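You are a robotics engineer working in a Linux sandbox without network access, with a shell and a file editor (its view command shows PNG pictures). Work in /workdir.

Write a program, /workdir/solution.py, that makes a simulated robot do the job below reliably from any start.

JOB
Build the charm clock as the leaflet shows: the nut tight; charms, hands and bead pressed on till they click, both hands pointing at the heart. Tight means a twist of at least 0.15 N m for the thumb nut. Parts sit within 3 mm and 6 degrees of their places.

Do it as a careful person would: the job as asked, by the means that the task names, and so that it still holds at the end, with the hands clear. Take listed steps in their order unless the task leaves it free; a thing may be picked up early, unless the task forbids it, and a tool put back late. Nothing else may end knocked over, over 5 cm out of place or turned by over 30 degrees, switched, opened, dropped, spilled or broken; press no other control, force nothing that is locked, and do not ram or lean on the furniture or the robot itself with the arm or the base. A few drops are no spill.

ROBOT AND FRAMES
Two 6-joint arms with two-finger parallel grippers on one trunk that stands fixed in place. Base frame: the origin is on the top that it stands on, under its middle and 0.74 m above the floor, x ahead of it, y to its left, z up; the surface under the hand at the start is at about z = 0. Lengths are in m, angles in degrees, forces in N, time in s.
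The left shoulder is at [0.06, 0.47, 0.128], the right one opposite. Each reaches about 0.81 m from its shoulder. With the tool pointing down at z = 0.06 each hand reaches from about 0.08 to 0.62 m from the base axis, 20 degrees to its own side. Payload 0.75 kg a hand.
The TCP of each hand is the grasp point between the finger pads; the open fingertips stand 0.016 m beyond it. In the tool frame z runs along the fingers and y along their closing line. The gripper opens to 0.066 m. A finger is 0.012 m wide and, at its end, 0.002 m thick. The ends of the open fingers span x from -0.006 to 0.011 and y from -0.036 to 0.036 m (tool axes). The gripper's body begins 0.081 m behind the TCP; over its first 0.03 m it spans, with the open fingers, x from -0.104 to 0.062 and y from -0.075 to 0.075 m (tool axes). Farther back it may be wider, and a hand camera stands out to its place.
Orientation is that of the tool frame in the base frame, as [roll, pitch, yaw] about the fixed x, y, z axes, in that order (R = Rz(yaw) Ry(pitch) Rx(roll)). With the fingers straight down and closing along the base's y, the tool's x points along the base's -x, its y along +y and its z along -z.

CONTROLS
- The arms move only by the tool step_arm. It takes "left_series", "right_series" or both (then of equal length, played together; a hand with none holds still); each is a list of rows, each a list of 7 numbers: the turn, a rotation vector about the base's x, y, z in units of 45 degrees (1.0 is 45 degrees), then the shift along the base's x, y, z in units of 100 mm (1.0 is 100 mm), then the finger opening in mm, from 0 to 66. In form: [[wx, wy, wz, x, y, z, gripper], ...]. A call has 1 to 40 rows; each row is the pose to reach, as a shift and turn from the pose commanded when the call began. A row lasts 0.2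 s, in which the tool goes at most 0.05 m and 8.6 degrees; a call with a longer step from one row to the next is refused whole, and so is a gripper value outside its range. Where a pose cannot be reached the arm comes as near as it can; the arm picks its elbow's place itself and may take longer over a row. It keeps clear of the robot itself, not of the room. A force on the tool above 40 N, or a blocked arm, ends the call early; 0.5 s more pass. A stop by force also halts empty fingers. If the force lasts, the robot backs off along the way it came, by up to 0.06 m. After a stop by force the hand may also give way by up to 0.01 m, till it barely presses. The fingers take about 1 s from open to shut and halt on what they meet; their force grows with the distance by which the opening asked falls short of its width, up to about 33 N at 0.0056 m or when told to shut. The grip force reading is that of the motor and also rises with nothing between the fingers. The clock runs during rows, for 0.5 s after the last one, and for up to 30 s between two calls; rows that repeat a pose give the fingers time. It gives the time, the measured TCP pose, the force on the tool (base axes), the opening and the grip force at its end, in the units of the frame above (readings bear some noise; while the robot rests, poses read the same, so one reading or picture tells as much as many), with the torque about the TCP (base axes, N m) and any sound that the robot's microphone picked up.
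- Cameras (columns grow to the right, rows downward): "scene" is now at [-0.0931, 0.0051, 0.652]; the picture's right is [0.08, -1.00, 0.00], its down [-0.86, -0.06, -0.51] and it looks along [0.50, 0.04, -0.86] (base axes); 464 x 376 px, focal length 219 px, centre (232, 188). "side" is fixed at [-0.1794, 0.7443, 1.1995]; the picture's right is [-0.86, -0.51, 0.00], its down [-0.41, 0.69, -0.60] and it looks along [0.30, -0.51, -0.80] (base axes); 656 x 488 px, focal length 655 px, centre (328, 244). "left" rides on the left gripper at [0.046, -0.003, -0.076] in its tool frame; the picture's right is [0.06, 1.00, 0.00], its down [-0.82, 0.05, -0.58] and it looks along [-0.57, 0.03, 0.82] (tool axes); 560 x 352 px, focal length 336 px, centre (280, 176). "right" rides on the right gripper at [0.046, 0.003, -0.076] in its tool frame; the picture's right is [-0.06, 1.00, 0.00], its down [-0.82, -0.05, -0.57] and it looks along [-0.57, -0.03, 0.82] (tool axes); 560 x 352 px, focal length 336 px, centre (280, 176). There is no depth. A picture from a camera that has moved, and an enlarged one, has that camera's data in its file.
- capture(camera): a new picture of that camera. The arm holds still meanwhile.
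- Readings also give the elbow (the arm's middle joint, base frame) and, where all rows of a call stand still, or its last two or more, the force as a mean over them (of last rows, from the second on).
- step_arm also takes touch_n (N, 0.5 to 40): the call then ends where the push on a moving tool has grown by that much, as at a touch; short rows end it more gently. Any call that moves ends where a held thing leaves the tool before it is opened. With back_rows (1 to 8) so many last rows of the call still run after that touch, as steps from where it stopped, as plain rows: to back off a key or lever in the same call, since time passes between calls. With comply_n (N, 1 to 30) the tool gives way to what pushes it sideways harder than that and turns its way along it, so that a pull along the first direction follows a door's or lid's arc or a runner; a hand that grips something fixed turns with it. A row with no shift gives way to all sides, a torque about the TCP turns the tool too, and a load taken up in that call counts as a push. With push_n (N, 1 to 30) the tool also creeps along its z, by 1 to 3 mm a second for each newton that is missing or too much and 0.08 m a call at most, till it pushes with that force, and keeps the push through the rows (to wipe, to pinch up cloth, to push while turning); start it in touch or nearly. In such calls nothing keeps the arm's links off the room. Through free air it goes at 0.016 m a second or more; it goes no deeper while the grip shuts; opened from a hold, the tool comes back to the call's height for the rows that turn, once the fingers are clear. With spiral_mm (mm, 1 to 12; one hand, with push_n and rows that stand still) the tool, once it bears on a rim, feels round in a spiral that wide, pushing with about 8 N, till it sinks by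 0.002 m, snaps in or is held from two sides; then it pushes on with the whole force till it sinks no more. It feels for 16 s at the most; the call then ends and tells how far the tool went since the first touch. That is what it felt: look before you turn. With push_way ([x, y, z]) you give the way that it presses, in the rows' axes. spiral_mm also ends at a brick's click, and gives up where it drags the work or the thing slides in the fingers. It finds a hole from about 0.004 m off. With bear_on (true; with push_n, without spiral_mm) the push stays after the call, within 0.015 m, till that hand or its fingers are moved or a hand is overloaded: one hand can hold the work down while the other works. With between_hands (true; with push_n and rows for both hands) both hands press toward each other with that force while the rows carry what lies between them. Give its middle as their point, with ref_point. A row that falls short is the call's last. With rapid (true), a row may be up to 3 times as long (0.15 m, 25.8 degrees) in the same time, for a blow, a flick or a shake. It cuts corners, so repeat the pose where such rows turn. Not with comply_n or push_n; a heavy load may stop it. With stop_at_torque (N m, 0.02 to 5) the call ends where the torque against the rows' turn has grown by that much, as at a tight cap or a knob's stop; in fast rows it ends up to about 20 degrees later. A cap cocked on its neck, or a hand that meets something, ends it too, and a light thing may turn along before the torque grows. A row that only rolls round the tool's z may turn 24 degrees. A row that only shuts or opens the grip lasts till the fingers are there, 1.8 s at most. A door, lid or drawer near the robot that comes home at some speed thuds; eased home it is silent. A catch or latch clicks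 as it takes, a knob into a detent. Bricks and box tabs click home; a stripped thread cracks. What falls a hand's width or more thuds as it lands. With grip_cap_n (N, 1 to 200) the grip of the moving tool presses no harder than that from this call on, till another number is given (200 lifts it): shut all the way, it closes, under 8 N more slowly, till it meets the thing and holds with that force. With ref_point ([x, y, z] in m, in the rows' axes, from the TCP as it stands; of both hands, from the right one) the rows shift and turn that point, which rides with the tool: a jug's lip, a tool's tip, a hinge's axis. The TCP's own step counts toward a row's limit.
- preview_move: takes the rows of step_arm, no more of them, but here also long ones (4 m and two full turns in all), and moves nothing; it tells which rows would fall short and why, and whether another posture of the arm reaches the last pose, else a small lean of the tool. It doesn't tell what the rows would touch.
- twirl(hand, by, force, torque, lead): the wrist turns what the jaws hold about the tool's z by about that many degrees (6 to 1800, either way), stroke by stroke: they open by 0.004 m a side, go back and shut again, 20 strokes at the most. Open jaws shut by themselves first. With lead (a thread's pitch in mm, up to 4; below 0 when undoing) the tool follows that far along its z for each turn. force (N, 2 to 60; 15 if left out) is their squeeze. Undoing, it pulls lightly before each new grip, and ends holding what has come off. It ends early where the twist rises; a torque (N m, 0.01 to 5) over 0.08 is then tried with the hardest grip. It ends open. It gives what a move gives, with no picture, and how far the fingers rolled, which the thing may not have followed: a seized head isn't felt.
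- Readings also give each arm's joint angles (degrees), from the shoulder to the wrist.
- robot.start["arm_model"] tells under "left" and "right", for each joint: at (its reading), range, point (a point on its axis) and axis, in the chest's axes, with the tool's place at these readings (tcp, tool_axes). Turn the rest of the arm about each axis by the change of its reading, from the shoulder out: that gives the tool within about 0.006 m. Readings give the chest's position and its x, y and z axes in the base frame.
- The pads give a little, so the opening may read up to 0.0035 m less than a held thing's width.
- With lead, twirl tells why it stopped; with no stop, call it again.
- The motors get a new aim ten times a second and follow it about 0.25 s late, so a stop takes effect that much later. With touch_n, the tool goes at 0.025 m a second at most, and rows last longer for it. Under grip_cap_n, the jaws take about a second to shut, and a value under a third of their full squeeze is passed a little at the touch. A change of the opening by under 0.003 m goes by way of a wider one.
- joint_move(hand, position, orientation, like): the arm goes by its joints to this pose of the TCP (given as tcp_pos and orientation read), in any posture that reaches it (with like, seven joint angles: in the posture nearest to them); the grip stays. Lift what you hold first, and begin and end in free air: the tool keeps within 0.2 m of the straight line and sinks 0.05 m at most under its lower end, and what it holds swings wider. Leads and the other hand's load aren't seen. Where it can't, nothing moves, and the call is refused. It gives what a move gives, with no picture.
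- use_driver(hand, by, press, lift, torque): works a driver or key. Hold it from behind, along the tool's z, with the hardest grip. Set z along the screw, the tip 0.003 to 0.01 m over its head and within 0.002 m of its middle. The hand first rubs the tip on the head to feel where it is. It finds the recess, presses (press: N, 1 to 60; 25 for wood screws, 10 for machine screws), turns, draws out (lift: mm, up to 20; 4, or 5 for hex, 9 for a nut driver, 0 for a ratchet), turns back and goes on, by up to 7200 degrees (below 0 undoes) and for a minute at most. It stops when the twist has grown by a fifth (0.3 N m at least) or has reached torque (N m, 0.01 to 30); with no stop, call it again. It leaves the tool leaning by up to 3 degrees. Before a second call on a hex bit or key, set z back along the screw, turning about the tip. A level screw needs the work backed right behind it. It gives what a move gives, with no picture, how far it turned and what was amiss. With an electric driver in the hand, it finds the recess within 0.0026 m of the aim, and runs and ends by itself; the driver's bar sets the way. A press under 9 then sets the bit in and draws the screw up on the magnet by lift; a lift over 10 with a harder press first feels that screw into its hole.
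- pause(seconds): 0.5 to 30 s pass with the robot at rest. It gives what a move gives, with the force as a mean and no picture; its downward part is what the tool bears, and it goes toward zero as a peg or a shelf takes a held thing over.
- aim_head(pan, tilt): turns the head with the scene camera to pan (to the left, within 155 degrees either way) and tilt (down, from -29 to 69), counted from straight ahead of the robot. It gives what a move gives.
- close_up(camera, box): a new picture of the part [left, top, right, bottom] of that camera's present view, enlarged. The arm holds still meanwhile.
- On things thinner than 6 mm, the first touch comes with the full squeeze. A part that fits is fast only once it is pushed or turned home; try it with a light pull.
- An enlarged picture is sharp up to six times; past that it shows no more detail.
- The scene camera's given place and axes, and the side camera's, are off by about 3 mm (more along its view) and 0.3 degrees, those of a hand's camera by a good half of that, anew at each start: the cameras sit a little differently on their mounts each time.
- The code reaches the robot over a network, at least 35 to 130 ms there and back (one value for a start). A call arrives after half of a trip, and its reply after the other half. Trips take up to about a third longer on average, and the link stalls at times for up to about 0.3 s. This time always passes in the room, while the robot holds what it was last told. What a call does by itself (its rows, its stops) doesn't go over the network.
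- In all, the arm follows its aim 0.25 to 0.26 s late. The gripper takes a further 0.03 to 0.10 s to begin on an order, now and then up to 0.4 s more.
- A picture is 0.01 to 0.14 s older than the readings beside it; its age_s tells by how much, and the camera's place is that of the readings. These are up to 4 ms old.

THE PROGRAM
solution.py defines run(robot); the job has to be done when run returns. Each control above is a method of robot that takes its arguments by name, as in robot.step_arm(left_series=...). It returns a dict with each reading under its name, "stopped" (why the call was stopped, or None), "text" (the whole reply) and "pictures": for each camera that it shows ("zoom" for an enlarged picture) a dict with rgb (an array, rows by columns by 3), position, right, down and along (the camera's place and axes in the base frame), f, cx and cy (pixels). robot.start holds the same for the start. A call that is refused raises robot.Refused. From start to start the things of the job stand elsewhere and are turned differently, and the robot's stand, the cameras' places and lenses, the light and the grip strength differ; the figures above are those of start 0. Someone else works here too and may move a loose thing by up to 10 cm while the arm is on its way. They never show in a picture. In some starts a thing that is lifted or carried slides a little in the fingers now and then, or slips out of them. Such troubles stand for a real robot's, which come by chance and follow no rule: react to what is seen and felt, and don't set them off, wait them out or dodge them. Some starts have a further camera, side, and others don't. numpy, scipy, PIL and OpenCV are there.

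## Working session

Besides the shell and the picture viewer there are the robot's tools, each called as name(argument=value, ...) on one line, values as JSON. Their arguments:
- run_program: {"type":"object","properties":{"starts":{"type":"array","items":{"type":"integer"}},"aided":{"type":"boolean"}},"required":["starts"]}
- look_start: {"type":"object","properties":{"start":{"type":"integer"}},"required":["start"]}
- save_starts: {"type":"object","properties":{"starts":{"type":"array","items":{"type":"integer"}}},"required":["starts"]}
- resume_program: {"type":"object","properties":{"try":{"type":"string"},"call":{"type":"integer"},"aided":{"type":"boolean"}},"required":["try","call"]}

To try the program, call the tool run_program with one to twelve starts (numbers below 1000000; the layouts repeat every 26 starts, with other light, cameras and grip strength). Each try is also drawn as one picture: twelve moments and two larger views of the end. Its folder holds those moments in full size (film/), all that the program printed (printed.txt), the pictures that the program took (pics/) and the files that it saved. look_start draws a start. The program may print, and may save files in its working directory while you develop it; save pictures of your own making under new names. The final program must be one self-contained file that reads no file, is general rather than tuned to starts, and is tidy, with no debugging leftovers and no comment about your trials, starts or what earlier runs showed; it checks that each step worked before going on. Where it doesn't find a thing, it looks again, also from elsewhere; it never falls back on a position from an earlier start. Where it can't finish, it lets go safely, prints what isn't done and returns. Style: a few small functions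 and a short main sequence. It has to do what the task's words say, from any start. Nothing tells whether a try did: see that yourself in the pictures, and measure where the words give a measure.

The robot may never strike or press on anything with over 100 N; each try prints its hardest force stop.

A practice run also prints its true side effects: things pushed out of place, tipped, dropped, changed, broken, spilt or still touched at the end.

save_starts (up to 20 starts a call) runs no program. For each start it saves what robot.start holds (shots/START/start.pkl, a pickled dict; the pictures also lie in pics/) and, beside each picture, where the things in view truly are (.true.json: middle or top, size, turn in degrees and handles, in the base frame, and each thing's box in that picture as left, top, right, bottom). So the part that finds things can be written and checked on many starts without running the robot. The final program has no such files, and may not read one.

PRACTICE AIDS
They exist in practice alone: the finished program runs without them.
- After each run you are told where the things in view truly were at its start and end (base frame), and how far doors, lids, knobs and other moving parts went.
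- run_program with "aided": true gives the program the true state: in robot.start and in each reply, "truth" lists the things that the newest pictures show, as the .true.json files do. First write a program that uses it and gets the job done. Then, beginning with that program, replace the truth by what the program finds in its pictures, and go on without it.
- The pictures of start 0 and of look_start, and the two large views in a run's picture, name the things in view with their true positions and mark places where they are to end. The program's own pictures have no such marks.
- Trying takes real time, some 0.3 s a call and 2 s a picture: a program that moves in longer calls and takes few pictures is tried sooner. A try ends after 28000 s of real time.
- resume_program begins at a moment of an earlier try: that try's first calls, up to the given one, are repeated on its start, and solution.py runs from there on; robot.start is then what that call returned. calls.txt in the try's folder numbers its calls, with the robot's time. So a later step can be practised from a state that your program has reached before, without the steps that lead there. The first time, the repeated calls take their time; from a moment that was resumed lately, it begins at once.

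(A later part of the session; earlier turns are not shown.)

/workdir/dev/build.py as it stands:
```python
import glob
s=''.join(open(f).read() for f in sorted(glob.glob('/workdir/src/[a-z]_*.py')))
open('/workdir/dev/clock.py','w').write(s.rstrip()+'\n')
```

```bash
cd /workdir && python3 dev/build.py && sed -n 1,520p dev/clock.py
```

```text
"""Builds the charm clock: dial, thumb nut, twelve charms, two hands and the bead.

The head camera finds the parts roughly. The hand cameras then fit 3D models to
the outlines of the part and of the clock, and the arm corrects until they agree.
Lengths are in m and angles in degrees; poses are 4 x 4 matrices in the base frame.
"""
import collections
import contextlib
import functools
from dataclasses import dataclass, replace

import cv2
import numpy as np
from scipy.spatial import KDTree
from scipy.spatial.transform import Rotation

MM = 0.001
UP = np.array([0.0, 0.0, 1.0])


class Trouble(Exception):
    """A step did not work."""


# ---------------------------------------------------------------- poses

def pose(rotation=np.eye(3), position=(0, 0, 0)):
    T = np.eye(4)
    T[:3, :3], T[:3, 3] = rotation, position
    return T


def turn(degrees):
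    return Rotation.from_rotvec(degrees, degrees=True).as_matrix()


def turn_of(R):
    return Rotation.from_matrix(R).as_rotvec(degrees=True)


def level(x, y, z=0.0, yaw=0.0):
    return pose(turn([0, 0, yaw]), (x, y, z))


def nudged(T, shift=(0, 0, 0), degrees=(0, 0, 0)):
    """T shifted, and turned about its own origin, in the base axes."""
    return pose(turn(degrees) @ T[:3, :3], T[:3, 3] + shift)


def gap(goal, T):
    """The shift and turn that take T to goal."""
    return goal[:3, 3] - T[:3, 3], turn_of(goal[:3, :3] @ T[:3, :3].T)


def moved_like(T, seen):
    """T, slid and turned in the level plane to where it was seen."""
    shift, turned = gap(seen, T)
    return nudged(T, shift * [1, 1, 0], turned * UP)


def carry(T, points):
    return np.asarray(points) @ T[:3, :3].T + T[:3, 3]


def wrap(angle, period=360.0):
    return (angle + period / 2) % period - period / 2


def bearing(vector):
    return np.degrees(np.arctan2(vector[1], vector[0]))


def polar(radius, angle):
    return np.stack([radius * np.cos(np.radians(angle)), radius * np.sin(np.radians(angle))], -1)


def yaw_of(T):
    return bearing(T[:2, 0])


def tilt_of(T):
    return np.degrees(np.arccos(np.clip(T[2, 2], -1, 1)))


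def righting(T):
    """The smallest turn that sets T's z axis upright."""
    axis = np.cross(T[:3, 2], [0, 0, 1])
    return axis / max(norm(axis), 1e-9) * tilt_of(T)


inv, norm = np.linalg.inv, np.linalg.norm


# ---------------------------------------------------------------- shapes of the parts

class Solid:
    """A body spanned by rings of points, anticlockwise and from the bottom up."""

    def __init__(self, colour, rings, convex=True, spacing=1.0):
        self.colour, self.rings, self.convex = colour, rings, convex
        self.middle = rings.mean((0, 1))
        ahead = np.roll(rings, -1, 1)
        sides = np.cross(ahead[:-1] - rings[1:], ahead[1:] - rings[:-1])
        lid = np.cross(rings[:1], ahead[:1]).sum(1, keepdims=True) + 0 * rings[:1]
        faces = np.concatenate([-lid, sides, lid])
        faces /= norm(faces, axis=-1, keepdims=True)
        start, end, one, other = (np.concatenate(pair).reshape(-1, 3) for pair in (
            (rings, rings[:-1]), (ahead, rings[1:]), (faces[:-1], faces[1:-1]), (faces[1:], np.roll(faces[1:-1], 1, 1))))
        counts = np.maximum(1, np.round(norm(end - start, axis=1) / (spacing * MM))).astype(int)
        edge = np.repeat(np.arange(len(counts)), counts)
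        share = np.concatenate([(np.arange(n) + 0.5) / n for n in counts])[:, None]
        self.points = start[edge] + (end - start)[edge] * share
        self.along = ((end - start) / norm(end - start, axis=1, keepdims=True))[edge]
        self.faces = one[edge], other[edge]

    def rim(self, eye):
        """The points where the surface turns away from the eye, with their tangents and normals."""
        one, other = self.faces
        sight = eye - self.points
        keep = np.sum(one * sight, 1) * np.sum(other * sight, 1) < 0
        return self.points[keep], self.along[keep], (one + other)[keep]

    def at(self, T):
        return Solid(self.colour, carry(T, self.rings), self.convex)


def prism(colour, shape, levels, convex=True, spacing=1.0):
    """A flat shape (mm) drawn upward through levels of (height in mm, scale)."""
    return Solid(colour, np.array([np.c_[shape * s, np.full(len(shape), z)] for z, s in levels]) * MM, convex, spacing)


def disc(radius, sides=32):
    return polar(radius, np.arange(sides) * 360 / sides)


def box(x0, x1, y0, y1):
    return np.array([[x0, y0], [x1, y0], [x1, y1], [x0, y1]], float)


def mirrored(half):
    """The shape whose upper half, from the +x axis round to the -x axis, is given."""
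    half = np.array(half, float)
    return np.vstack([half, half[-2:0:-1] * [1, -1]])


def five_fold(angles, radii):
    """The shape with these radii from a tip (0 degrees) to the next valley (36 degrees), one tip toward three o'clock."""
    angles, radii = np.r_[angles, 72 - np.array(angles[-2:0:-1])], np.r_[radii, radii[-2:0:-1]]
    return np.vstack([polar(radii, angles + 72 * k - 90) for k in range(5)])


def clock_hand(colour, length, root, tip):
    blade = np.vstack([[5, -root], [length - tip, 0] + polar(tip, np.arange(-90, 91, 30)), [5, root]])
    return [prism(colour, blade, [(0, 1), (2.3, 1)]), prism(colour, disc(8), [(0.3, 1), (9, 1)])]


def fingers(width):
    """The two finger wedges in the tool frame."""
    half = width / 2 / MM
    return [Solid("black", MM * np.array([
        np.c_[box(back, front, *sorted([side * (half + inner), side * (half + outer)])), np.full(4, z)]
        for back, front, inner, outer, z in ((-22.4, 20.4, 5.6, 27.1, -44), (-1.7, 8.3, 0, 1.7, 15.6))]))
        for side in (1, -1)]


PADS = level(3 * MM, 0, 12.6 * MM)


def knuckles(width):
    """The roots of the fingers, which fill the lower corners of a hand camera's view."""
    return [prism("", box(-25, 25, *sorted([side * (width / 2 / MM + 14), side * 90])), [(-50, 1), (-42, 1)], spacing=50)
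            for side in (1, -1)]


def hour_place(hour, z):
    return level(*polar(74 * MM, -30 * hour), z)


# Each model has its origin at the bottom of its hole or axis, and its x toward twelve o'clock.
DOMED = [(0, 1), (8.8, 1), (10.1, 0.95), (12, 0.6)]
FLOWER = five_fold([0, 10, 20, 30, 36], [14.7, 14.35, 13.13, 10.88, 8.1])
STAR = five_fold([0, 12, 24, 36], [14.8, 11.1, 8.7, 8.0])
HEART = mirrored([[6.8, 0], [9.4, 2.1], [10.8, 4.4], [11.2, 6.6], [10.7, 9], [9.3, 11.1], [7.2, 12.5], [4.7, 13.1],
                  [2.1, 12.5], [-0.7, 10.8], [-5, 6.1], [-9.2, 1.6], [-11.3, 0]])
PIN = prism("brass", disc(2.93, 12), [(0, 1), (5, 1), (5.8, 0.73)], spacing=0.7)
PEGS = [PIN.at(hour_place(hour, 6 * MM)) for hour in range(12)]
SHELL = prism("teal", disc(99.85, 96), [(0.4, 1), (23.6, 1)], spacing=3)
SPINDLE = [prism("", disc(r, 12), [(low, 1), (high, 1)]) for r, low, high in ((4, 24, 49), (3, 49, 58), (2, 58, 74))]
MOVEMENT = prism("black", polar(37.9, np.add.outer([45, 135, 225, 315], [-2, 2]).ravel()), [(6.4, 1), (21.6, 1)], spacing=2)
NOTCH_PIN = prism("brass", disc(3.4, 12) + [95.1, 0], [(24, 1), (32, 1)], spacing=0.4)
LEAN = np.tan(np.radians(30))
LEAFLET = Solid("", np.array([np.c_[box(z * LEAN, z * LEAN + 0.004, -0.215, 0.215), np.full(4, z)] for z in (0, 0.27)]), spacing=50)
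MODELS = {
    "case": [SHELL, MOVEMENT, NOTCH_PIN, *SPINDLE],
    "dial": [prism("white", disc(100, 96), [(0, 1), (6, 1)], spacing=3), prism("", disc(18), [(6, 1), (16, 1)]), *PEGS],
    "nut": [prism("brass", disc(11.6), [(0, 1), (8, 1), (9, 0.94)])],
    "heart": [prism("red", HEART, DOMED, convex=False, spacing=0.8)],
    "star": [prism("yellow", STAR, DOMED, convex=False, spacing=0.8)],
    "blue flower": [prism("blue", FLOWER, DOMED, convex=False, spacing=0.8)],
    "pink flower": [prism("pink", FLOWER, DOMED, convex=False, spacing=0.8)],
    "hour hand": clock_hand("black", 46, 2.7, 5.5),
    "minute hand": clock_hand("orange", 70, 3.0, 3.9),
    "bead": [prism("green", disc(8), [(0, 1), (9.4, 1), (12, 0.8)], spacing=0.7)],
}


# ---------------------------------------------------------------- fitting models to pictures

# How much a pixel looks like each colour, from its shares of red, green and blue
# and its brightness. Each rises by about 1 from the surroundings to the thing.
LIKENESS = {
    "blue": lambda r, g, b, v: (b - np.maximum(r, g)) / 0.14,
    "pink": lambda r, g, b, v: np.minimum(r - g, 2.5 * (b - g)) / 0.14,
    "red": lambda r, g, b, v: (r - np.maximum(g, b)) / 0.22,
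    "yellow": lambda r, g, b, v: np.minimum(2 * g - r - b, r - b) / 0.16,
    "brass": lambda r, g, b, v: (np.minimum(r, g) - b) / 0.13,
    "orange": lambda r, g, b, v: (r - g) / 0.12,
    "green": lambda r, g, b, v: (g - np.maximum(r, b)) / 0.16,
    "teal": lambda r, g, b, v: (np.minimum(g, b) - r) / 0.14,
    "black": lambda r, g, b, v: -np.log(r * v + 0.05) / 0.6 - np.maximum(r - b, 0) / 0.3,
    "white": lambda r, g, b, v: np.log(np.minimum(np.minimum(r, g), b) * v + 0.05) / 0.3,
}


def likeness(rgb, colour):
    total = rgb.sum(-1) + 0.08
    return LIKENESS[colour](*np.moveaxis(rgb + 0.08 / 3, -1, 0) / total, total)


class View:
    """A picture and the pose of the camera that took it."""

    def __init__(self, picture, correction=np.eye(4), blockers=()):
        axes = np.stack([picture[k] for k in ("right", "down", "along")], 1)
        self.pose = correction @ pose(Rotation.from_matrix(axes).as_matrix(), picture["position"])
        self.rgb = cv2.GaussianBlur(picture["rgb"].astype(np.float32) / 255, (0, 0), 0.7)
        self.f, self.centre = picture["f"], np.array([picture["cx"], picture["cy"]]) - 0.5
        self.size = np.array(self.rgb.shape[1::-1])
        self.blockers = list(blockers)
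        self.maps, self.mask = {}, None

    def local(self, points):
        return (np.asarray(points) - self.pose[:3, 3]) @ self.pose[:3, :3]

    def project(self, points):
        p = self.local(points)
        return self.centre + self.f * p[..., :2] / np.maximum(p[..., 2:], 0.005)

    def on_level(self, pixels, z):
        rays = (pixels - self.centre) / self.f @ self.pose[:3, :2].T + self.pose[:3, 2]
        return self.pose[:3, 3] + rays * (z - self.pose[2, 3]) / np.minimum(rays[..., 2:], -0.05)

    def shows(self, pixels, margin=0):
        return np.all((pixels >= margin) & (pixels <= self.size - 1 - margin), -1)

    def scale(self, point):
        """Pixels per metre at that point."""
        return self.f / max(self.local(point)[2], 0.03)

    def hidden(self):
        """255 where something stands in the way."""
        if self.mask is None:
            self.mask = np.zeros(self.size[::-1], np.uint8)
            for solid, T in self.blockers:
                paint(self.mask, self, solid, T, 255, grow=3)
        return self.mask

    def likeness(self, colour):
        if colour not in self.maps:
            self.maps[colour] = likeness(self.rgb, colour).astype(np.float32)
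        return self.maps[colour]

    def mend_glare(self):
        """Gives the washed-out pixels the colour of brass. Tells whether there were any."""
        glare = self.rgb[..., :2].min(-1) > 0.92
        self.rgb[glare], self.maps = (0.9, 0.7, 0.2), {}
        return glare.any()


def sample(image, pixels):
    pixels = pixels.astype(np.float32)
    return cv2.remap(image, pixels[..., 0], pixels[..., 1], cv2.INTER_LINEAR, borderMode=cv2.BORDER_REPLICATE)


def paint(canvas, view, solid, T, value, grow=0):
    """Draws the solid's image."""
    rings = np.round(np.clip(view.project(carry(T, solid.rings)), -9000, 9000) * 16).astype(np.int32)
    if solid.convex:
        shapes = [cv2.convexHull(rings.reshape(-1, 2))]
    else:
        ahead = np.roll(rings, -1, 1)
        sides = np.stack([rings[:-1], ahead[:-1], ahead[1:], rings[1:]], 2)[:1 if T[2, 2] > 0.9 else None]
        shapes = [*rings, *sides.reshape(-1, 4, 2)]
    for shape in shapes:
        cv2.fillPoly(canvas, [shape], value, cv2.LINE_8, 4)
        if grow:
            cv2.polylines(canvas, [shape], True, value, 2 * grow, cv2.LINE_8, 4)


def outline(view, solids, T):
    """The visible outline: points of the model, their outward normals in the picture, and colours."""
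    eye = carry(inv(T), view.pose[:3, 3])
    solids = sorted(solids, key=lambda s: (round(s.rings[0, 0, 2], 4), -norm(s.middle - eye)))
    labels = np.zeros(view.size[::-1], np.uint8)
    for k, solid in enumerate(solids, 1):
        paint(labels, view, solid, T, k)
    labels |= view.hidden()
    colours = np.array([""] + [s.colour for s in solids] + [""] * (255 - len(solids)))
    found = [(np.zeros((0, 3)), np.zeros((0, 2)), colours[:0])]
    for k, solid in enumerate(solids, 1):
        if not solid.colour:
            continue
        points, along, outward = solid.rim(eye)
        pixels, ahead, out = (view.project(carry(T, points + 1e-4 * d)) for d in (0, along, outward))
        normals = (ahead - pixels)[:, ::-1] * [1, -1]
        normals *= np.sign(np.sum(normals * (out - pixels), 1))[:, None] / (norm(normals, axis=1)[:, None] + 1e-12)
        keep = view.shows(pixels, 5) & (view.local(carry(T, points))[:, 2] > 0.02)
        points, pixels, normals = points[keep], pixels[keep], normals[keep]
        inner, outer = (labels[tuple(np.round(pixels + d * normals).astype(int).T[::-1])] for d in (-1.5, 2.5))
        keep = (colours[inner] == solid.colour) & (outer < k) & (colours[outer] != solid.colour)
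        found.append((points[keep], normals[keep], colours[np.full(keep.sum(), k)]))
    return [np.concatenate(column) for column in zip(*found)]


def edge_offsets(view, pixels, normals, colours, reach):
    """How far along each normal the colour's edge lies (pixels), and how clear it is (0 to 1)."""
    step = max(0.5, reach / 16)
    ticks = np.arange(-reach, reach + step / 2, step)
    line = pixels[:, None] + normals[:, None] * ticks[:, None]
    out = normals[:, None]
    fall = np.zeros(line.shape[:2])
    for colour in set(colours):
        mine, span = colours == colour, max(2.5, 1.5 * step)
        image = view.likeness(colour)
        fall[mine] = sample(image, (line - span * out)[mine]) - sample(image, (line + span * out)[mine])
    clear = np.clip(fall * 1.6, 0, 1) * view.shows(line, 2)
    sharp = norm(sample(view.rgb, line - 1.2 * step * out) - sample(view.rgb, line + 1.2 * step * out), axis=-1)
    score = clear * (sharp + 0.01) * np.exp(-0.5 * (ticks / reach) ** 2)
    best, rows = np.clip(score.argmax(1), 1, len(ticks) - 2), np.arange(len(pixels))
    before, peak, after = (score[rows, best + i] for i in (-1, 0, 1))
    fine = np.clip(0.5 * (after - before) / np.maximum(2 * peak - before - after, 1e-9), -1, 1)
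    return ticks[best] + fine * step, clear[rows, best] * (peak >= np.maximum(before, after))


def slide(view, solids, T, reach):
    """Slides the model across the picture to where its outline matches best. Gives the pose and a score."""
    points, normals, colours = outline(view, solids, T)
    if len(points) < 10:
        return T, 0.0
    keep = slice(None, None, 1 + len(points) // 250)
    points, normals, colours = carry(T, points[keep]), normals[keep], colours[keep]
    scale = view.scale(points.mean(0))
    step = max(1.0, reach * scale / 10)
    ticks = np.arange(-int(reach * scale / step), int(reach * scale / step) + 1) * step
    shifts = np.stack(np.meshgrid(ticks, ticks), -1).reshape(-1, 1, 2)
    score = np.zeros(len(shifts))
    for colour in set(colours):
        mine = colours == colour
        pixels, out = view.project(points[mine]) + shifts, normals[mine] * max(2.0, step)
        fall = sample(view.likeness(colour), pixels - out) - sample(view.likeness(colour), pixels + out)
        score += np.clip(fall, -0.3, 1).sum(1) / len(points)
    best = np.argmax(score * (1 - 0.1 * (norm(shifts[:, 0], axis=1) / (reach * scale)) ** 2))
    return nudged(T, view.pose[:3, :2] @ shifts[best, 0] / scale), score[best]


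def fit(views, solids, T, reach, slack, prior=None):
    """Moves the model until its outline lies on the edges in the pictures.

    slack tells how far it may well be from prior: x, y, z and three turns.
    Gives the pose and the share of the outline that found its edge.
    """
    prior = T if prior is None else prior
    stiffness = np.diag(1 / np.square(slack))
    share = 0.0
    for stage in (1, 0.6, 0.35, 0.2, 0.1, 0.1):
        rows = []
        for view in views:
            points, normals, colours = outline(view, solids, T)
            if len(points) < 5:
                continue
            points = carry(T, points)
            pixels, scale = view.project(points), view.scale(points.mean(0))
            span = max(reach * stage * scale, 0.7 * MM * scale, 3.0)
            offsets, clear = edge_offsets(view, pixels, normals, colours, span)
            moves = [carry(nudged(T, x[:3], x[3:]) @ inv(T), points) for x in np.diag([1e-5] * 3 + [0.01] * 3)]
            slopes = np.sum((view.project(np.array(moves)) - pixels) * normals, -1).T / ([1e-5] * 3 + [0.01] * 3)
            noise = np.hypot(0.5, 0.15 * MM * scale) * np.sqrt(max(1, len(points) / 80))
            rows.append(np.c_[slopes, offsets, clear, np.full((len(points), 2), [max(span / 4, 0.8), noise])])
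        if not rows:
            return T, 0.0
        rows = np.vstack(rows)
        slopes, (offsets, clear, spread, noise) = rows[:, :6], rows[:, 6:].T
        x = np.zeros(6)
        for softness in (3, 2, 1, 1, 1):
            weights = clear / (1 + ((offsets - slopes @ x) / (spread * softness)) ** 2) ** 2 / noise ** 2
            x = np.linalg.solve(slopes.T * weights @ slopes + stiffness,
                                slopes.T * weights @ offsets + stiffness @ np.r_[gap(prior, T)])
        T = nudged(T, x[:3], x[3:])
        share = np.mean((clear > 0.3) & (np.abs(offsets - slopes @ x) < 1.8 * spread))
    return T, share




# ---------------------------------------------------------------- finding the parts

# For each kind: its colour, radius and height (mm), and the turn after which it looks the same.
LOOKS = {
    "case": ("teal", 100, 24, 360), "dial": ("white", 100, 16, 360), "nut": ("brass", 12, 9, 0),
    "heart": ("red", 12, 12, 360), "star": ("yellow", 11, 12, 72),
    "blue flower": ("blue", 14, 12, 72), "pink flower": ("pink", 14, 12, 72),
    "hour hand": ("black", 8, 9, 360), "minute hand": ("orange", 8, 9, 360), "bead": ("green", 8, 12, 0),
}
HUES = {"red": (-10, 14), "orange": (12, 34), "brass": (30, 60), "yellow": (42, 75),
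        "green": (80, 150), "blue": (200, 250), "pink": (-65, -9)}

# The sides, as bearings in a part's own frame, on which it stands on edge; and its pitch where it lies on its head.
VALLEYS, ALL_ROUND, BLADE_EDGES = range(18, 360, 72), range(0, 360, 30), (86.5, 273.5)
EDGES = {"nut": ALL_ROUND, "bead": ALL_ROUND, "heart": (0, 135, 225), "star": VALLEYS, "blue flower": VALLEYS,
         "pink flower": VALLEYS, "hour hand": BLADE_EDGES, "minute hand": BLADE_EDGES}
ON_HEAD = {**dict.fromkeys(EDGES, 180), "hour hand": 171.7, "minute hand": 174.5}
NUT_OVER = pose(turn([0, 180, 0]), 9 * MM * UP)  # The nut looks the same either way up.


def lowest(kind, T):
    points = np.vstack([carry(T, solid.rings).reshape(-1, 3) for solid in MODELS[kind]])
    return points[points[:, 2] < points[:, 2].min() + 0.01 * MM].mean(0)


def middle(kind, T):
    return carry(T, LOOKS[kind][2] * MM / 2 * UP)


def lying(kind, place, pitch, edge):
    """The pose of a part on a level place, pitched from upright over that edge."""
    T = pose(turn([0, pitch, 0]) @ turn([0, 0, -edge]))
    return place @ nudged(T, -np.r_[middle(kind, T)[:2], lowest(kind, T)[2]])


def place_of(kind, T):
    """The level place under a part."""
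    return level(*middle(kind, T)[:2], lowest(kind, T)[2], yaw_of(T))


def contrast(view, colour, inside, outside):
    """How clearly each inner point has more of the colour than its outer one; 0 where that isn't seen."""
    inside, outside = view.project(inside), view.project(outside)
    image, flat = view.likeness(colour), (-1, inside.shape[-2], 2)
    fall = sample(image, inside.reshape(flat)) - sample(image, outside.reshape(flat))
    return np.tanh(np.maximum(fall.reshape(inside.shape[:-1]), -0.3)) * view.shows(inside) * view.shows(outside)


def round_patches(view, kind, z, most):
    """The places at height z where a patch of that kind's colour and size stands out."""
    colour, radius, height, _ = LOOKS[kind]
    pixels = np.stack(np.meshgrid(*(np.arange(0, n, 3) for n in view.size)), -1)
    middles = view.on_level(pixels, z + height * MM / 2)
    inner, outer = max(0.55 * radius, radius - 14), radius + 4 + 0.4 * min(height, radius)
    score = np.mean([contrast(view, colour, middles + way * inner, middles + way * outer)
                     for way in np.c_[disc(MM, 12), np.zeros(12)]], 0)
    score = cv2.GaussianBlur(score, (0, 0), 1) * (view.hidden()[::3, ::3] == 0)
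    score *= np.all(np.abs(middles[..., :2] - [0.3, 0]) < [0.38, 0.7], -1)
    peaks = (score == cv2.dilate(score, np.ones((9, 9)))) & (score > 0.3)
    return [level(x, y, z) for x, y, _ in middles[peaks][np.argsort(-score[peaks])][:most]]


def resemblance(view, kind, T, strict=True):
    """How well the model at T covers a patch of its own colour, from 0 to 1; if strict, also of its own hue."""
    colour, inside, around = LOOKS[kind][0], *np.zeros((2, *view.size[::-1]), np.uint8)
    for solid in MODELS[kind]:
        paint(inside, view, solid, T, 1)
        paint(around, view, solid, T, 1, grow=int(7 * MM * view.scale(T[:3, 3])) + 1)
    seen = (around > 0) & (view.hidden() == 0)
    values, rgb, inside = view.likeness(colour)[seen], view.rgb[seen], inside[seen] > 0
    if min(inside.sum(), (~inside).sum()) < 20:
        return 0.0
    high, low = np.percentile(values[inside], 65), np.median(values[~inside])
    patch = values > (high + low) / 2
    if high < low + 0.3 or not np.any(patch & inside):
        return 0.0
    hue, strength, _ = cv2.cvtColor(np.median(rgb[patch & inside], 0)[None, None], cv2.COLOR_RGB2HSV)[0, 0]
    first, last = HUES.get(colour, (0, 360))
    if strict and ((hue - first) % 360 > last - first or (strength < 0.15 if colour in HUES else strength > 0.35)):
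        return 0.0
    return np.sum(patch & inside) / np.sum(patch | inside)


def refit(view, kind, T, spin=20):
    """The pose near T that suits the picture, and its score."""
    T, share = fit([view], MODELS[kind], T, 0.002, [0.02, 0.02, 0.004, 1, 1, spin])
    return T, np.sqrt(share) * resemblance(view, kind, T)


def hole_darkness(view, kind, T):
    """How much darker than the rest the middle is of that face of the part which is turned to the camera."""
    face = LOOKS[kind][2] * (carry(inv(T), view.pose[:3, 3])[2] > 0)
    ring = carry(T, np.c_[disc(7.5 if kind == "nut" else 5.5, 12), np.full(12, face)] * MM)
    hole, rest = sample(view.rgb, view.project([0.2 * ring + 0.8 * ring.mean(0), ring])).max(-1)
    return 1 - hole.mean() / np.percentile(rest, 35)


def identify(view, kind, place, reach=0.005, pitch=0, edge=0):
    """Tries that kind's model on a level place, turned every way. Gives the best pose and its score."""
    solids, period = MODELS[kind], 360 if pitch == 90 else LOOKS[kind][3]
    yaws = np.arange(0, max(period, 1), 2 if "hand" in kind else 18 if period == 72 else 30)
    stance = lying(kind, np.eye(4), pitch, edge)
    poses = [place @ level(0, 0, 0, yaw) @ stance for yaw in yaws]
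    if "hand" in kind:
        blades = np.array([carry(T, np.linspace([14, 0, 2], [42, 0, 2], 8) * MM) for T in poses])
        aside = np.array([np.cross(UP, T[:3, 0]) * 9 * MM for T in poses])[:, None]
        clear = np.minimum(*(contrast(view, solids[0].colour, blades, blades + way * aside) for way in (1, -1)))
        poses = [poses[clear.sum(1).argmax()]]
    return refit(view, kind, max((slide(view, solids, T, reach) for T in poses), key=lambda f: f[1])[0])


def judge(view, kind, place, T):
    """Tries the stance of T on that place. Gives the pose and a score for its outline and for the hole in its foot."""
    T = nudged(T, gap(place, place_of(kind, T))[0])
    T, score = refit(view, kind, slide(view, MODELS[kind], T, 0.008)[0], 4)
    eye = carry(inv(T), view.pose[:3, 3])
```

```bash
cd /workdir && sed -n 520,990p dev/clock.py
```

```text
    eye = carry(inv(T), view.pose[:3, 3])
    misfit = abs(np.clip(3 * hole_darkness(view, kind, T), 0, 1) - (eye[2] < 0 or kind == "nut"))
    return T, score - ("hand" not in kind) * misfit * min(abs(eye[2]) / norm(eye), 0.5) / 2


def how_it_lies(kind, *sightings):
    """The pose and score of a part that may lie on its foot, its head or its edge, from views with its place in each."""
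    stances = [(0, 0), *[(ON_HEAD[kind], 0)] * (kind != "nut"), *((90, edge) for edge in EDGES[kind] if edge <= LOOKS[kind][3])]
    guesses = [identify(view, kind, place, 0.008, *stance)[0] for view, place in sightings for stance in stances]
    guesses += [nudged(T, degrees=180 * UP) for T in guesses if 45 < tilt_of(T) < 135 and "hand" not in kind]
    found = [[judge(view, kind, place, T) for view, place in sightings] for T in guesses]
    return max(max(found, key=lambda fits: sum(score for _, score in fits)), key=lambda f: f[1])


def recognise(view, kind, place, tumbled):
    """The exact place of a part and its score; only one that may have tumbled is tried in every stance."""
    T, score = identify(view, kind, place)
    score *= kind != "nut" or hole_darkness(view, kind, T) > 0.15
    if tumbled and score < 0.66:
        T, score = how_it_lies(kind, (view, place))
    return level(*middle(kind, T)[:2], place[2, 3], yaw_of(T)), score


def spot(view, kind, z, tumbled):
    """The small parts of that kind that lie at height z in the picture, with their scores."""
    found = [recognise(view, kind, place, tumbled) for place in round_patches(view, kind, z, 7)
             if "hand" in kind or resemblance(view, kind, place)]
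    return [(place, score) for place, score in found if score > 0.4]


def find_clutter(views):
    """The places on the table that are not seen to be bare: where an edge shows, or that no picture covers."""
    places = np.stack(np.meshgrid(np.arange(-0.1, 0.8, 0.003), np.arange(-0.8, 0.8, 0.003), 0), -1)[:, :, 0]
    bare = np.zeros(places.shape[:2], bool)
    for view in views:
        edges = cv2.morphologyEx(np.log(view.rgb + 0.05), cv2.MORPH_GRADIENT, np.ones((3, 3))).max(-1)
        pixels = view.project(places)
        bare |= view.shows(pixels) & (sample(cv2.dilate(edges, np.ones((5, 5))), pixels) < 0.3)
    return KDTree(places[~bare][:, :2])


def find_case(view, T):
    """The case near T, turned by its square movement and its pin."""
    slack = [0.02, 0.02, 0.004, 0.2, 0.2, 5]
    T = fit([view], [SHELL], slide(view, [SHELL], T, 0.02)[0], 0.005, slack)[0]
    T, _ = max((slide(view, [MOVEMENT], nudged(T, degrees=(0, 0, a)), 0.002) for a in range(0, 90, 4)), key=lambda f: f[1])
    T = fit([view], [SHELL, MOVEMENT], T, 0.003, slack)[0]
    pin, *sides = (np.array([np.c_[np.full((4, 2), polar(95 * MM, quarter + a)), np.arange(25, 33, 2) * MM]
                             for quarter in (0, 90, 180, 270)]) for a in (0, 4, -4))
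    evidence = sum(contrast(view, "brass", carry(T, pin), carry(T, side)).sum(1) for side in sides)
    return fit([view], MODELS["case"], T @ level(0, 0, 0, 90 * evidence.argmax()), 0.002, slack)


def find_dial(view, T, fitted=()):
    """The dial near T, turned by its pegs, its notch, its figures and the parts fitted to it."""
    plate, marks, slack = MODELS["dial"][:1], [*PEGS, *fitted], [0.02, 0.02, 0.01, 6, 6, 5]
    T = fit([view], plate, slide(view, plate, T, 0.02)[0], 0.012, slack)[0]
    T, _ = max((slide(view, marks, T @ level(0, 0, 0, a), 0.003) for a in range(0, 360 if fitted else 30, 3)), key=lambda f: f[1])
    T, share = fit([view], [*MODELS["dial"], *fitted], T, 0.004, slack)

    def darkness(hour, x, y):
        points = np.stack(np.meshgrid(np.linspace(*x, 12), np.linspace(*y, 12), 6), -1)[:, :, 0] * MM
        return -sample(view.likeness("white"), view.project(carry(T @ level(0, 0, 0, -30 * hour), points))).mean()

    def evidence(h):
        return (darkness(h, (92, 97), (-3, 3)) - darkness(h, (84, 88), (-3, 3))
                + 3 * darkness(h, (38, 50), (-9, 9)) + sum(darkness(h + k, (38, 50), (-4, 4)) for k in (3, 6, 9)))

    return T @ level(0, 0, 0, 0 if fitted else -30 * max(range(12), key=evidence)), share


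def match_clock(view, model, near, reach):
    """The clock within reach of where it was, tried at several turns about the part of it that is in view."""
    marks = [solid for solid in model if solid.middle[2] > 0.026]
    pivot = level(*view.on_level(view.centre, 0.03)[:2])
    starts = [slide(view, model, pivot @ level(0, 0, 0, a) @ inv(pivot) @ near, reach)[0] for a in (0, -5, 5)]
    starts += [slide(view, marks, starts[0] @ level(0, 0, 0, a), 0.004)[0] for a in (0, -5, 5, -10, 10)]
    found = []
    for T in starts:
        T = fit([view], model, T, 0.002 + reach / 6, [0.01, 0.01, 0.005, 100 * reach, 100 * reach, 3])[0]
        T, share = fit([view], model, T, 0.002, [0.003, 0.003, 0.003, 1, 1, 1.5])
        found.append((T, min(share, 0.25 + fit([view], marks, T, 0.001, [1e-4] * 3 + [0.01] * 3)[1])))
        if found[-1][1] > 0.88:
            break
    return max(found, key=lambda f: f[1] - abs(wrap(yaw_of(f[0]) - yaw_of(near))) / 200)


def find_leaflet(view):
    """The middle of the leaflet's foot, with x toward its back; None if there is none."""
    y, z = np.linspace(-0.2, 0.2, 15), np.linspace(0.01, 0.1, 5)
    inside = np.vstack([np.c_[0 * y + 0.003, y, 0 * y + 0.005], *(np.c_[z * LEAN, 0 * z + s, z] for s in (0.204, -0.204))])
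    outside = np.vstack([np.c_[0 * y - 0.008, y, 0 * y], *(np.c_[z * LEAN, 0 * z + s, z] for s in (0.222, -0.222))])
    places = np.stack(np.meshgrid(np.arange(0.3, 0.75, 0.005), np.arange(-0.35, 0.35, 0.01), 0), -1).reshape(-1, 1, 3)
    best = (0.3, None)
    for yaw in np.arange(-30, 31, 2):
        R = turn([0, 0, yaw]).T
        score = contrast(view, "white", places + inside @ R, places + outside @ R).mean(1)
        best = max(best, (score.max(), level(*places[score.argmax(), 0], yaw)), key=lambda found: found[0])
    return best[1]


# ---------------------------------------------------------------- the robot

def pointing(heading, tilt=0.0):
    """The tool's axes with the fingers down, leaning out by tilt along heading."""
    return turn([0, 0, heading]) @ turn([0, -tilt, 0]) @ np.diag([-1.0, 1, -1])


def heading_of(T):
    return bearing(T[:2, 1]) - 90


class Link:
    """The robot, its newest readings, and how many parts have been heard to click on and not to pop off."""

    def __init__(self, robot):
        self.robot, self.clicks = robot, 0
        self.note(robot.start)

    def note(self, reply):
        self.now = reply
        self.tcp = {side: pose(Rotation.from_euler("xyz", reply[side + "_orientation"], degrees=True).as_matrix(),
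                               reply[side + "_tcp_pos"]) for side in ("left", "right")}

    def call(self, control, **arguments):
        try:
            reply = getattr(self.robot, control)(**arguments)
        except self.robot.Refused as refusal:
            raise Trouble(f"{control} was refused: {refusal}") from None
        if "left_tcp_pos" in reply:
            self.note(reply)
        heard = str(reply.get("heard"))
        self.clicks += heard.count("snap") - heard.count("pop")
        return reply

    def listen(self):
        """A test of whether, from now on, a part has clicked on."""
        before = self.clicks
        return lambda: self.clicks > before

    def picture(self, camera):
        return self.call("capture", camera=camera)["pictures"][camera]

    def close_up(self, camera, whole, point, times):
        """An enlarged picture around that point of the whole view."""
        size = np.round(whole.size / times)
        corner = np.round(np.clip(whole.project(point) - size / 2, 0, whole.size - size))
        return self.call("close_up", camera=camera, box=np.r_[corner, corner + size].astype(int).tolist())["pictures"]["zoom"]


class Head:
    def __init__(self, link):
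        self.link, self.pan = link, None

    def aim(self, pan=0):
        if pan != self.pan:
            self.link.call("aim_head", pan=pan, tilt=55)
        self.pan, self.whole = pan, View(self.link.picture("scene"))
        return self.whole

    def look(self, point, width, blockers=()):
        """A close view, about width across, of that point."""
        times = np.clip(self.whole.size[0] / (width * self.whole.scale(point)), 1, 6)
        return View(self.link.close_up("scene", self.whole, point, times), blockers=blockers)


class Arm:
    """An arm. Its poses are the readings, corrected by what its camera has shown.

    load is the plan for the part in its fingers; taken and held are that part's first and present pose in the tool frame.
    """

    def __init__(self, link, side):
        self.link, self.side = link, side
        self.shoulder = np.array([0.06, 0.47 if side == "left" else -0.47, 0.128])
        self.home = pose(pointing(0), (0.33, self.shoulder[1], 0.28))
        self.lean, self.opening = np.zeros(3), 0.066
        self.mount, self.mount_error = None, np.zeros(3)
        self.load, self.taken, self.held, self.mishaps = None, None, None, []

    def distance(self, T):
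        return norm(T[:2, 3] - self.shoulder[:2])

    def azimuth(self, T):
        return bearing(T[:3, 3] - 0.2 * T[:3, 2] - self.shoulder)

    def roll(self, T):
        return wrap(heading_of(T) - self.azimuth(T))

    def above(self, T, height):
        """T, raised. Beside the arm's own foot the way up slants outward, since the shoulder overhangs."""
        outward = (T[:3, 3] - self.shoulder) * [1, 1, 0] / self.distance(T)
        slant = np.interp(self.distance(T) - 0.55 * self.overhang, [0.1, 0.15, 0.19], [1, 0.6, 0])
        return nudged(T, height * (UP + slant * outward))

    def leaned(self, T, sign=1):
        """The joints' errors mostly turn the tool within the plane of the arm."""
        return nudged(T, degrees=sign * turn([0, 0, self.azimuth(T)]) @ self.lean)

    @property
    def tool(self):
        return self.leaned(self.link.tcp[self.side])

    @property
    def width(self):
        return self.link.now[self.side + "_width"]

    @property
    def overhang(self):
        """How far the held part stands out from the fingers."""
        return OVERHANG.get(self.load and self.load.kind, 0)

    @property
    def push(self):
        return self.link.now[self.side + "_wrist_force"][2]

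    @property
    def twist(self):
        return self.link.now[self.side + "_wrist_torque"][2]

    def way(self, start, goal, step, degrees):
        """Poses from start to goal, on which the wrist stays within its range."""
        spin = self.roll(goal) - self.roll(start) + wrap(self.azimuth(goal) - self.azimuth(start))
        shift, rest = gap(nudged(goal, degrees=-spin * UP), start)
        count = int(max(norm(shift) / step, (abs(spin) + norm(rest)) / degrees)) + 1
        return [nudged(nudged(start, shift * s, rest * s), degrees=spin * s * UP) for s in np.arange(1, count + 1) / count]

    def rows(self, start, path):
        """The path as steps from start. A turn goes on counting beyond 180 degrees."""
        rows, before = [], np.zeros(3)
        for T in path:
            shift, turned = gap(self.leaned(T, -1), self.leaned(start, -1))
            before = min((turned, turned * (1 - 360 / max(norm(turned), 1e-9))), key=lambda v: norm(v - before))
            rows.append([*(before / 45), *(shift * 10), self.opening / MM])
        return {self.side + "_series": rows}

    def move(self, *goals, opening=None, step=0.04, degrees=8, **options):
        """Goes straight from goal to goal. Tells whether it got there without a stop or a click."""
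        self.opening = self.opening if opening is None else min(opening, 0.066)
        start, clicks, path = self.tool, self.link.clicks, []
        for here, goal in zip((start, *goals), goals):
            path += path[-1:] + self.way(here, goal, step, degrees)
        while path:
            count = next((k for k, T in enumerate(path) if k == 40 or norm(gap(T, start)[1]) > 170), len(path))
            if self.link.call("step_arm", **self.rows(start, path[:count]), **options)["stopped"]:
                return False
            start, path = path[count - 1], path[count:]
        return self.link.clicks == clicks

    def rise(self, height):
        self.move(self.above(self.tool, height), step=0.015)

    def unload(self):
        """Takes the push off whatever the hand bears on."""
        for _ in range(5):
            if self.push > 4:
                self.rise((1 + 0.7 * self.push) * MM)

    def settle(self, goal, within=1.0 * MM, above=1.5 * MM, below=2.5 * MM, slant=2.0, tries=3):
        """Goes to goal from above. The joints stick, so it corrects by the readings, and turns no more than it must."""
        for _ in range(3):
            if gap(goal, self.tool)[0][2] > below:
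                self.rise(gap(goal, self.tool)[0][2] + 12 * MM)
        for attempt in range(tries):
            shift, turned = gap(goal, self.tool)
            if attempt and norm(shift[:2]) < within and -shift[2] < above:
                return
            drop = max(-shift[2] if shift[2] > -5 * MM else -0.9 * shift[2] - above / 2, 0)
            turned *= drop > 10 * MM or norm(turned) > slant
            if not self.move(nudged(self.tool, np.r_[shift[:2], -drop], turned), step=0.015) or self.push > 5:
                return

    def twirl(self, degrees, step=20, **options):
        """Rolls the wrist alone, clockwise from above. Tells whether it got there without a stop."""
        count = int(abs(degrees) / step) + 1
        turns = np.outer(np.arange(1, count + 1) * degrees / count / 45, self.link.tcp[self.side][:3, 2])
        rows = [[*turned, 0, 0, 0, self.opening / MM] for turned in turns]
        return not self.link.call("step_arm", **{self.side + "_series": rows}, **options)["stopped"]

    def grip(self, opening):
        self.move(self.tool, opening=opening)

    def feel_in(self, width=3):
        """Feels for the hole in a spiral that many mm wide, and presses home."""
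        self.link.call("step_arm", **self.rows(self.tool, [self.tool] * 3), push_n=12, push_way=[0, 0, -1], spiral_mm=width)

    def release(self, wider=7 * MM):
        """Eases the push without pulling at the part, and opens a little."""
        self.load = None
        if self.push > 6:
            self.rise(0.4 * self.push * MM)
        if not self.opening:
            self.grip(max(self.width, 0.01) + wider)

    def let_go(self, wider=7 * MM):
        self.release(wider)
        self.rise(0.04)

    def holding_at(self, T, height=0.0):
        """The tool's pose that takes the held part to T, or that far above it."""
        return self.above(T @ inv(self.held), height)

    def can_reach(self, *goals):
        """Asks the robot whether it gets through these poses without meeting itself."""
        path = [T for here, goal in zip((self.tool, *goals), goals) for T in self.way(here, goal, 0.3, 80)]
        return "short" not in self.link.call("preview_move", **self.rows(self.tool, path))["text"]

    def look(self, point=None, times=1):
        """What the hand camera sees; enlarged around a point, if one is given."""
        picture = self.link.close_up(self.side, self.seen, point, times) if times > 1 else self.link.picture(self.side)
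        view = View(picture)
        if self.mount is None:
            self.mount = inv(self.link.tcp[self.side]) @ view.pose
        self.link.tcp[self.side] = view.pose @ inv(self.mount)
        view.pose = self.tool @ nudged(self.mount, self.mount_error)
        view.blockers = [(solid, self.tool) for solid in knuckles(self.width) + fingers(self.width)]
        if times == 1:
            self.seen = view
        return view

    def find_fingers(self):
        """Learns from the outline of the fingers where the camera really sits."""
        view, model = self.look(), fingers(self.width)
        view.blockers = view.blockers[:2]
        T = slide(view, model, self.tool, 0.005)[0]
        T, share = fit([view], model, T, 0.003, [0.004, 0.004, 0.004, 0.05, 0.05, 0.05], self.tool)
        if share > 0.5:
            self.mount_error = self.mount_error - (inv(self.tool) @ T)[:3, 3]


# ---------------------------------------------------------------- choosing a grip

# For each kind: the headings at which the fingers hold it well, and the outline (mm) that they close on.
ANY, ACROSS_TIPS = range(0, 360, 15), range(0, 360, 36)
ALONG_BLADE = (0, 20, -20, 40, -40, 180, 160, -160, 140, -140)
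GRIPS = {"dial": (ANY, disc(18)), "nut": (ANY, disc(11.5)), "bead": (ANY, disc(8)),
         "heart": ((0, 43, 90, 137, 180, 223, 270, 317), HEART), "star": (ACROSS_TIPS, STAR),
         "blue flower": (ACROSS_TIPS, FLOWER), "pink flower": (ACROSS_TIPS, FLOWER),
         "hour hand": (ALONG_BLADE, disc(8)), "minute hand": (ALONG_BLADE, disc(8))}
TILTS = (0, 10, 20, 28, -12, -22, -32)
OVERHANG = {"dial": 0.11, "hour hand": 0.05, "minute hand": 0.07}
HOPELESS, DETOUR = 100.0, 5.0


def sides(kind, heading):
    """Where the fingers meet the part, along their closing line."""
    reach = GRIPS[kind][1] @ polar(MM, heading + 90)
    return reach.min(), reach.max()


def grip_on(kind, heading, tilt):
    """The tool's pose in the part's frame: the pads across its axis, the fingertips 3 mm above its foot."""
    R = pointing(heading, tilt)
    height = (6 if kind == "dial" else 0) + 3 + 5 * abs(R[2, 0]) - 3 * R[2, 2]
    return pose(R, (height * UP - R @ [2 if kind == "nut" else 3, 0, 12.6]) * MM + R[:, 1] * np.mean(sides(kind, heading)))


def tumbled_grip(kind, pitch, edge, heading, tilt):
    """The same for a part that lies pitched over that edge: the pads on its widest place, closing along the axis of its pitch."""
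    R = turn([0, 0, edge]) @ turn([0, -pitch, 0]) @ pointing(heading, tilt)
    widest = 4.5 if kind == "star" else 2.5 if "flower" in kind else 0
    height = LOOKS[kind][2] - 5.5 - abs(tilt) / 15 if pitch > 90 else 10 if "hand" in kind else 5
    pads = np.r_[polar(-widest * MM, edge) + polar(np.mean(sides(kind, edge)), edge + 90), height * MM]
    return pose(R, pads - R @ PADS[:3, 3])


def gripper_points(opening):
    """Points on the fingers, the camera and the underside of the gripper's body, in the tool frame."""
    wedges = np.array([finger.rings for finger in fingers(opening)])
    wedges = np.concatenate([wedges, (wedges + np.roll(wedges, 1, 2)) / 2], 2)
    share = np.linspace(0, 1, 13)[:, None, None, None] ** 1.5
    grids = [np.meshgrid(np.linspace(-0.104, 0.062, 12), np.linspace(-0.075, 0.075, 11), -0.081),
             np.meshgrid([0.05, 0.064], np.linspace(-0.025, 0.025, 6), -0.064)]
    return np.vstack([(wedges[:, 0] * share + wedges[:, 1] * (1 - share)).reshape(-1, 3),
                      *(np.stack(grid, -1).reshape(-1, 3) for grid in grids)])


def posts(kind, T):
    """Upright cylinders (x, y, radius, top) that enclose a part."""
    _, radius, height, _ = LOOKS[kind]
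    found = [[*T[:2, 3], (15 if radius in range(11, 15) and kind != "nut" else radius) * MM, T[2, 3] + height * MM]]
    if "hand" in kind:
        found += [[*carry(T, [x, 0, 0])[:2], 6 * MM, T[2, 3] + 2.5 * MM]
                  for x in np.arange(0.014, MODELS[kind][0].rings[..., 0].max(), 0.008)]
    return found


def apart_from(obstacles, T):
    """The posts without those that a part at T stands for or sits on."""
    own = (norm(obstacles[:, :2] - T[:2, 3], axis=1) < 6 * MM) & (obstacles[:, 3] > T[2, 3] + MM)
    return obstacles[~own]


def room(points, obstacles, leaflet):
    """The least distance from the points to the posts and to the leaflet."""
    beside = norm(points[:, None, :2] - obstacles[:, :2], axis=-1) - obstacles[:, 2]
    least = np.maximum(beside, points[:, None, 2] - obstacles[:, 3]).min()
    if leaflet is not None:
        x, y, z = carry(inv(leaflet), points).T
        least = min(least, np.maximum((z * LEAN - x) * 0.87, np.abs(y) - 0.215).min() - 0.008)
    return least


def strain(arm, T):
    """How near a pose takes the arm to the ends of its reach and of its wrist's range."""
    wrist = arm.leaned(T, -1)[:3, 2] * -0.2 + T[:3, 3] - arm.shoulder
    span = norm(wrist + 0.025 * UP)
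    if span > 0.604 or norm(wrist[:2]) < 0.06:
        return HOPELESS + 100 * span
    along = wrist / norm(wrist)
    across = UP - along * along[2]
    forearm = wrist / 2 - across / norm(across) * np.sqrt(0.305 ** 2 - wrist @ wrist / 4)
    bend = np.degrees(np.arccos(forearm @ T[:3, 2] / norm(forearm)))
    hinge = np.cross(forearm, T[:3, 2])
    roll = max(abs(bearing([hinge @ T[:3, 1], hinge @ T[:3, 0]])), abs(arm.roll(T)))
    if bend > 120 or roll > 166:
        return HOPELESS
    return sum(max(0, excess) ** 2 for excess in ((span - 0.55) / 0.018, (roll - 130) / 25, (bend - 105) / 10))


def awkwardness(arm, T, points, obstacles, leaflet):
    cost = strain(arm, T)
    if cost >= HOPELESS:
        return cost
    spare = room(carry(T, points), obstacles, leaflet)
    cost += 3 * sum(norm(shift[:2]) < 0.03 and norm(turned) < 15 for shift, turned in (gap(T, M) for M in arm.mishaps))
    return cost + (max(0, 9 * MM - spare) / (3 * MM)) ** 2 + (spare < 0) * 20 + (spare < -4 * MM) * HOPELESS


@dataclass
class Plan:
    cost: float
    arm: Arm
    kind: str
    part: np.ndarray
    goal: np.ndarray
    grip: np.ndarray
    spin: float

    @property
    def width(self):
        return np.ptp(sides(self.kind, heading_of(self.grip)))


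def plans(arm, kind, part, goal, obstacles, leaflet):
    """The ways of taking the part to its goal with that arm; spin is a turn of the part that doesn't show."""
    headings, width = GRIPS[kind][0], np.ptp(sides(kind, GRIPS[kind][0][0]))
    spins = np.arange(0, 360, LOOKS[kind][3] or 15)
    wide, narrow = gripper_points(width + 14 * MM), gripper_points(width + 5 * MM)
    at_part, at_goal = apart_from(obstacles, part), apart_from(obstacles, goal)
    for tilt in TILTS:
        putting = functools.cache(lambda h: awkwardness(arm, goal @ grip_on(kind, h, tilt), narrow, at_goal, leaflet))
        for heading in headings:
            grip = grip_on(kind, heading, tilt)
            taking = awkwardness(arm, part @ grip, wide, at_part, leaflet)
            if taking < HOPELESS:
                for spin in spins:
                    turning = abs(arm.roll(goal @ level(0, 0, 0, spin) @ grip) - arm.roll(part @ grip)) / 300
                    cost = taking + putting((heading + spin) % 360) + turning + (tilt / (14 if tilt > 0 else 10)) ** 2
                    yield Plan(cost, arm, kind, part, goal, grip, spin)


# ---------------------------------------------------------------- what is known about the table

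@dataclass(eq=False)
class Step:
    name: str
    kind: str
    place: np.ndarray
```

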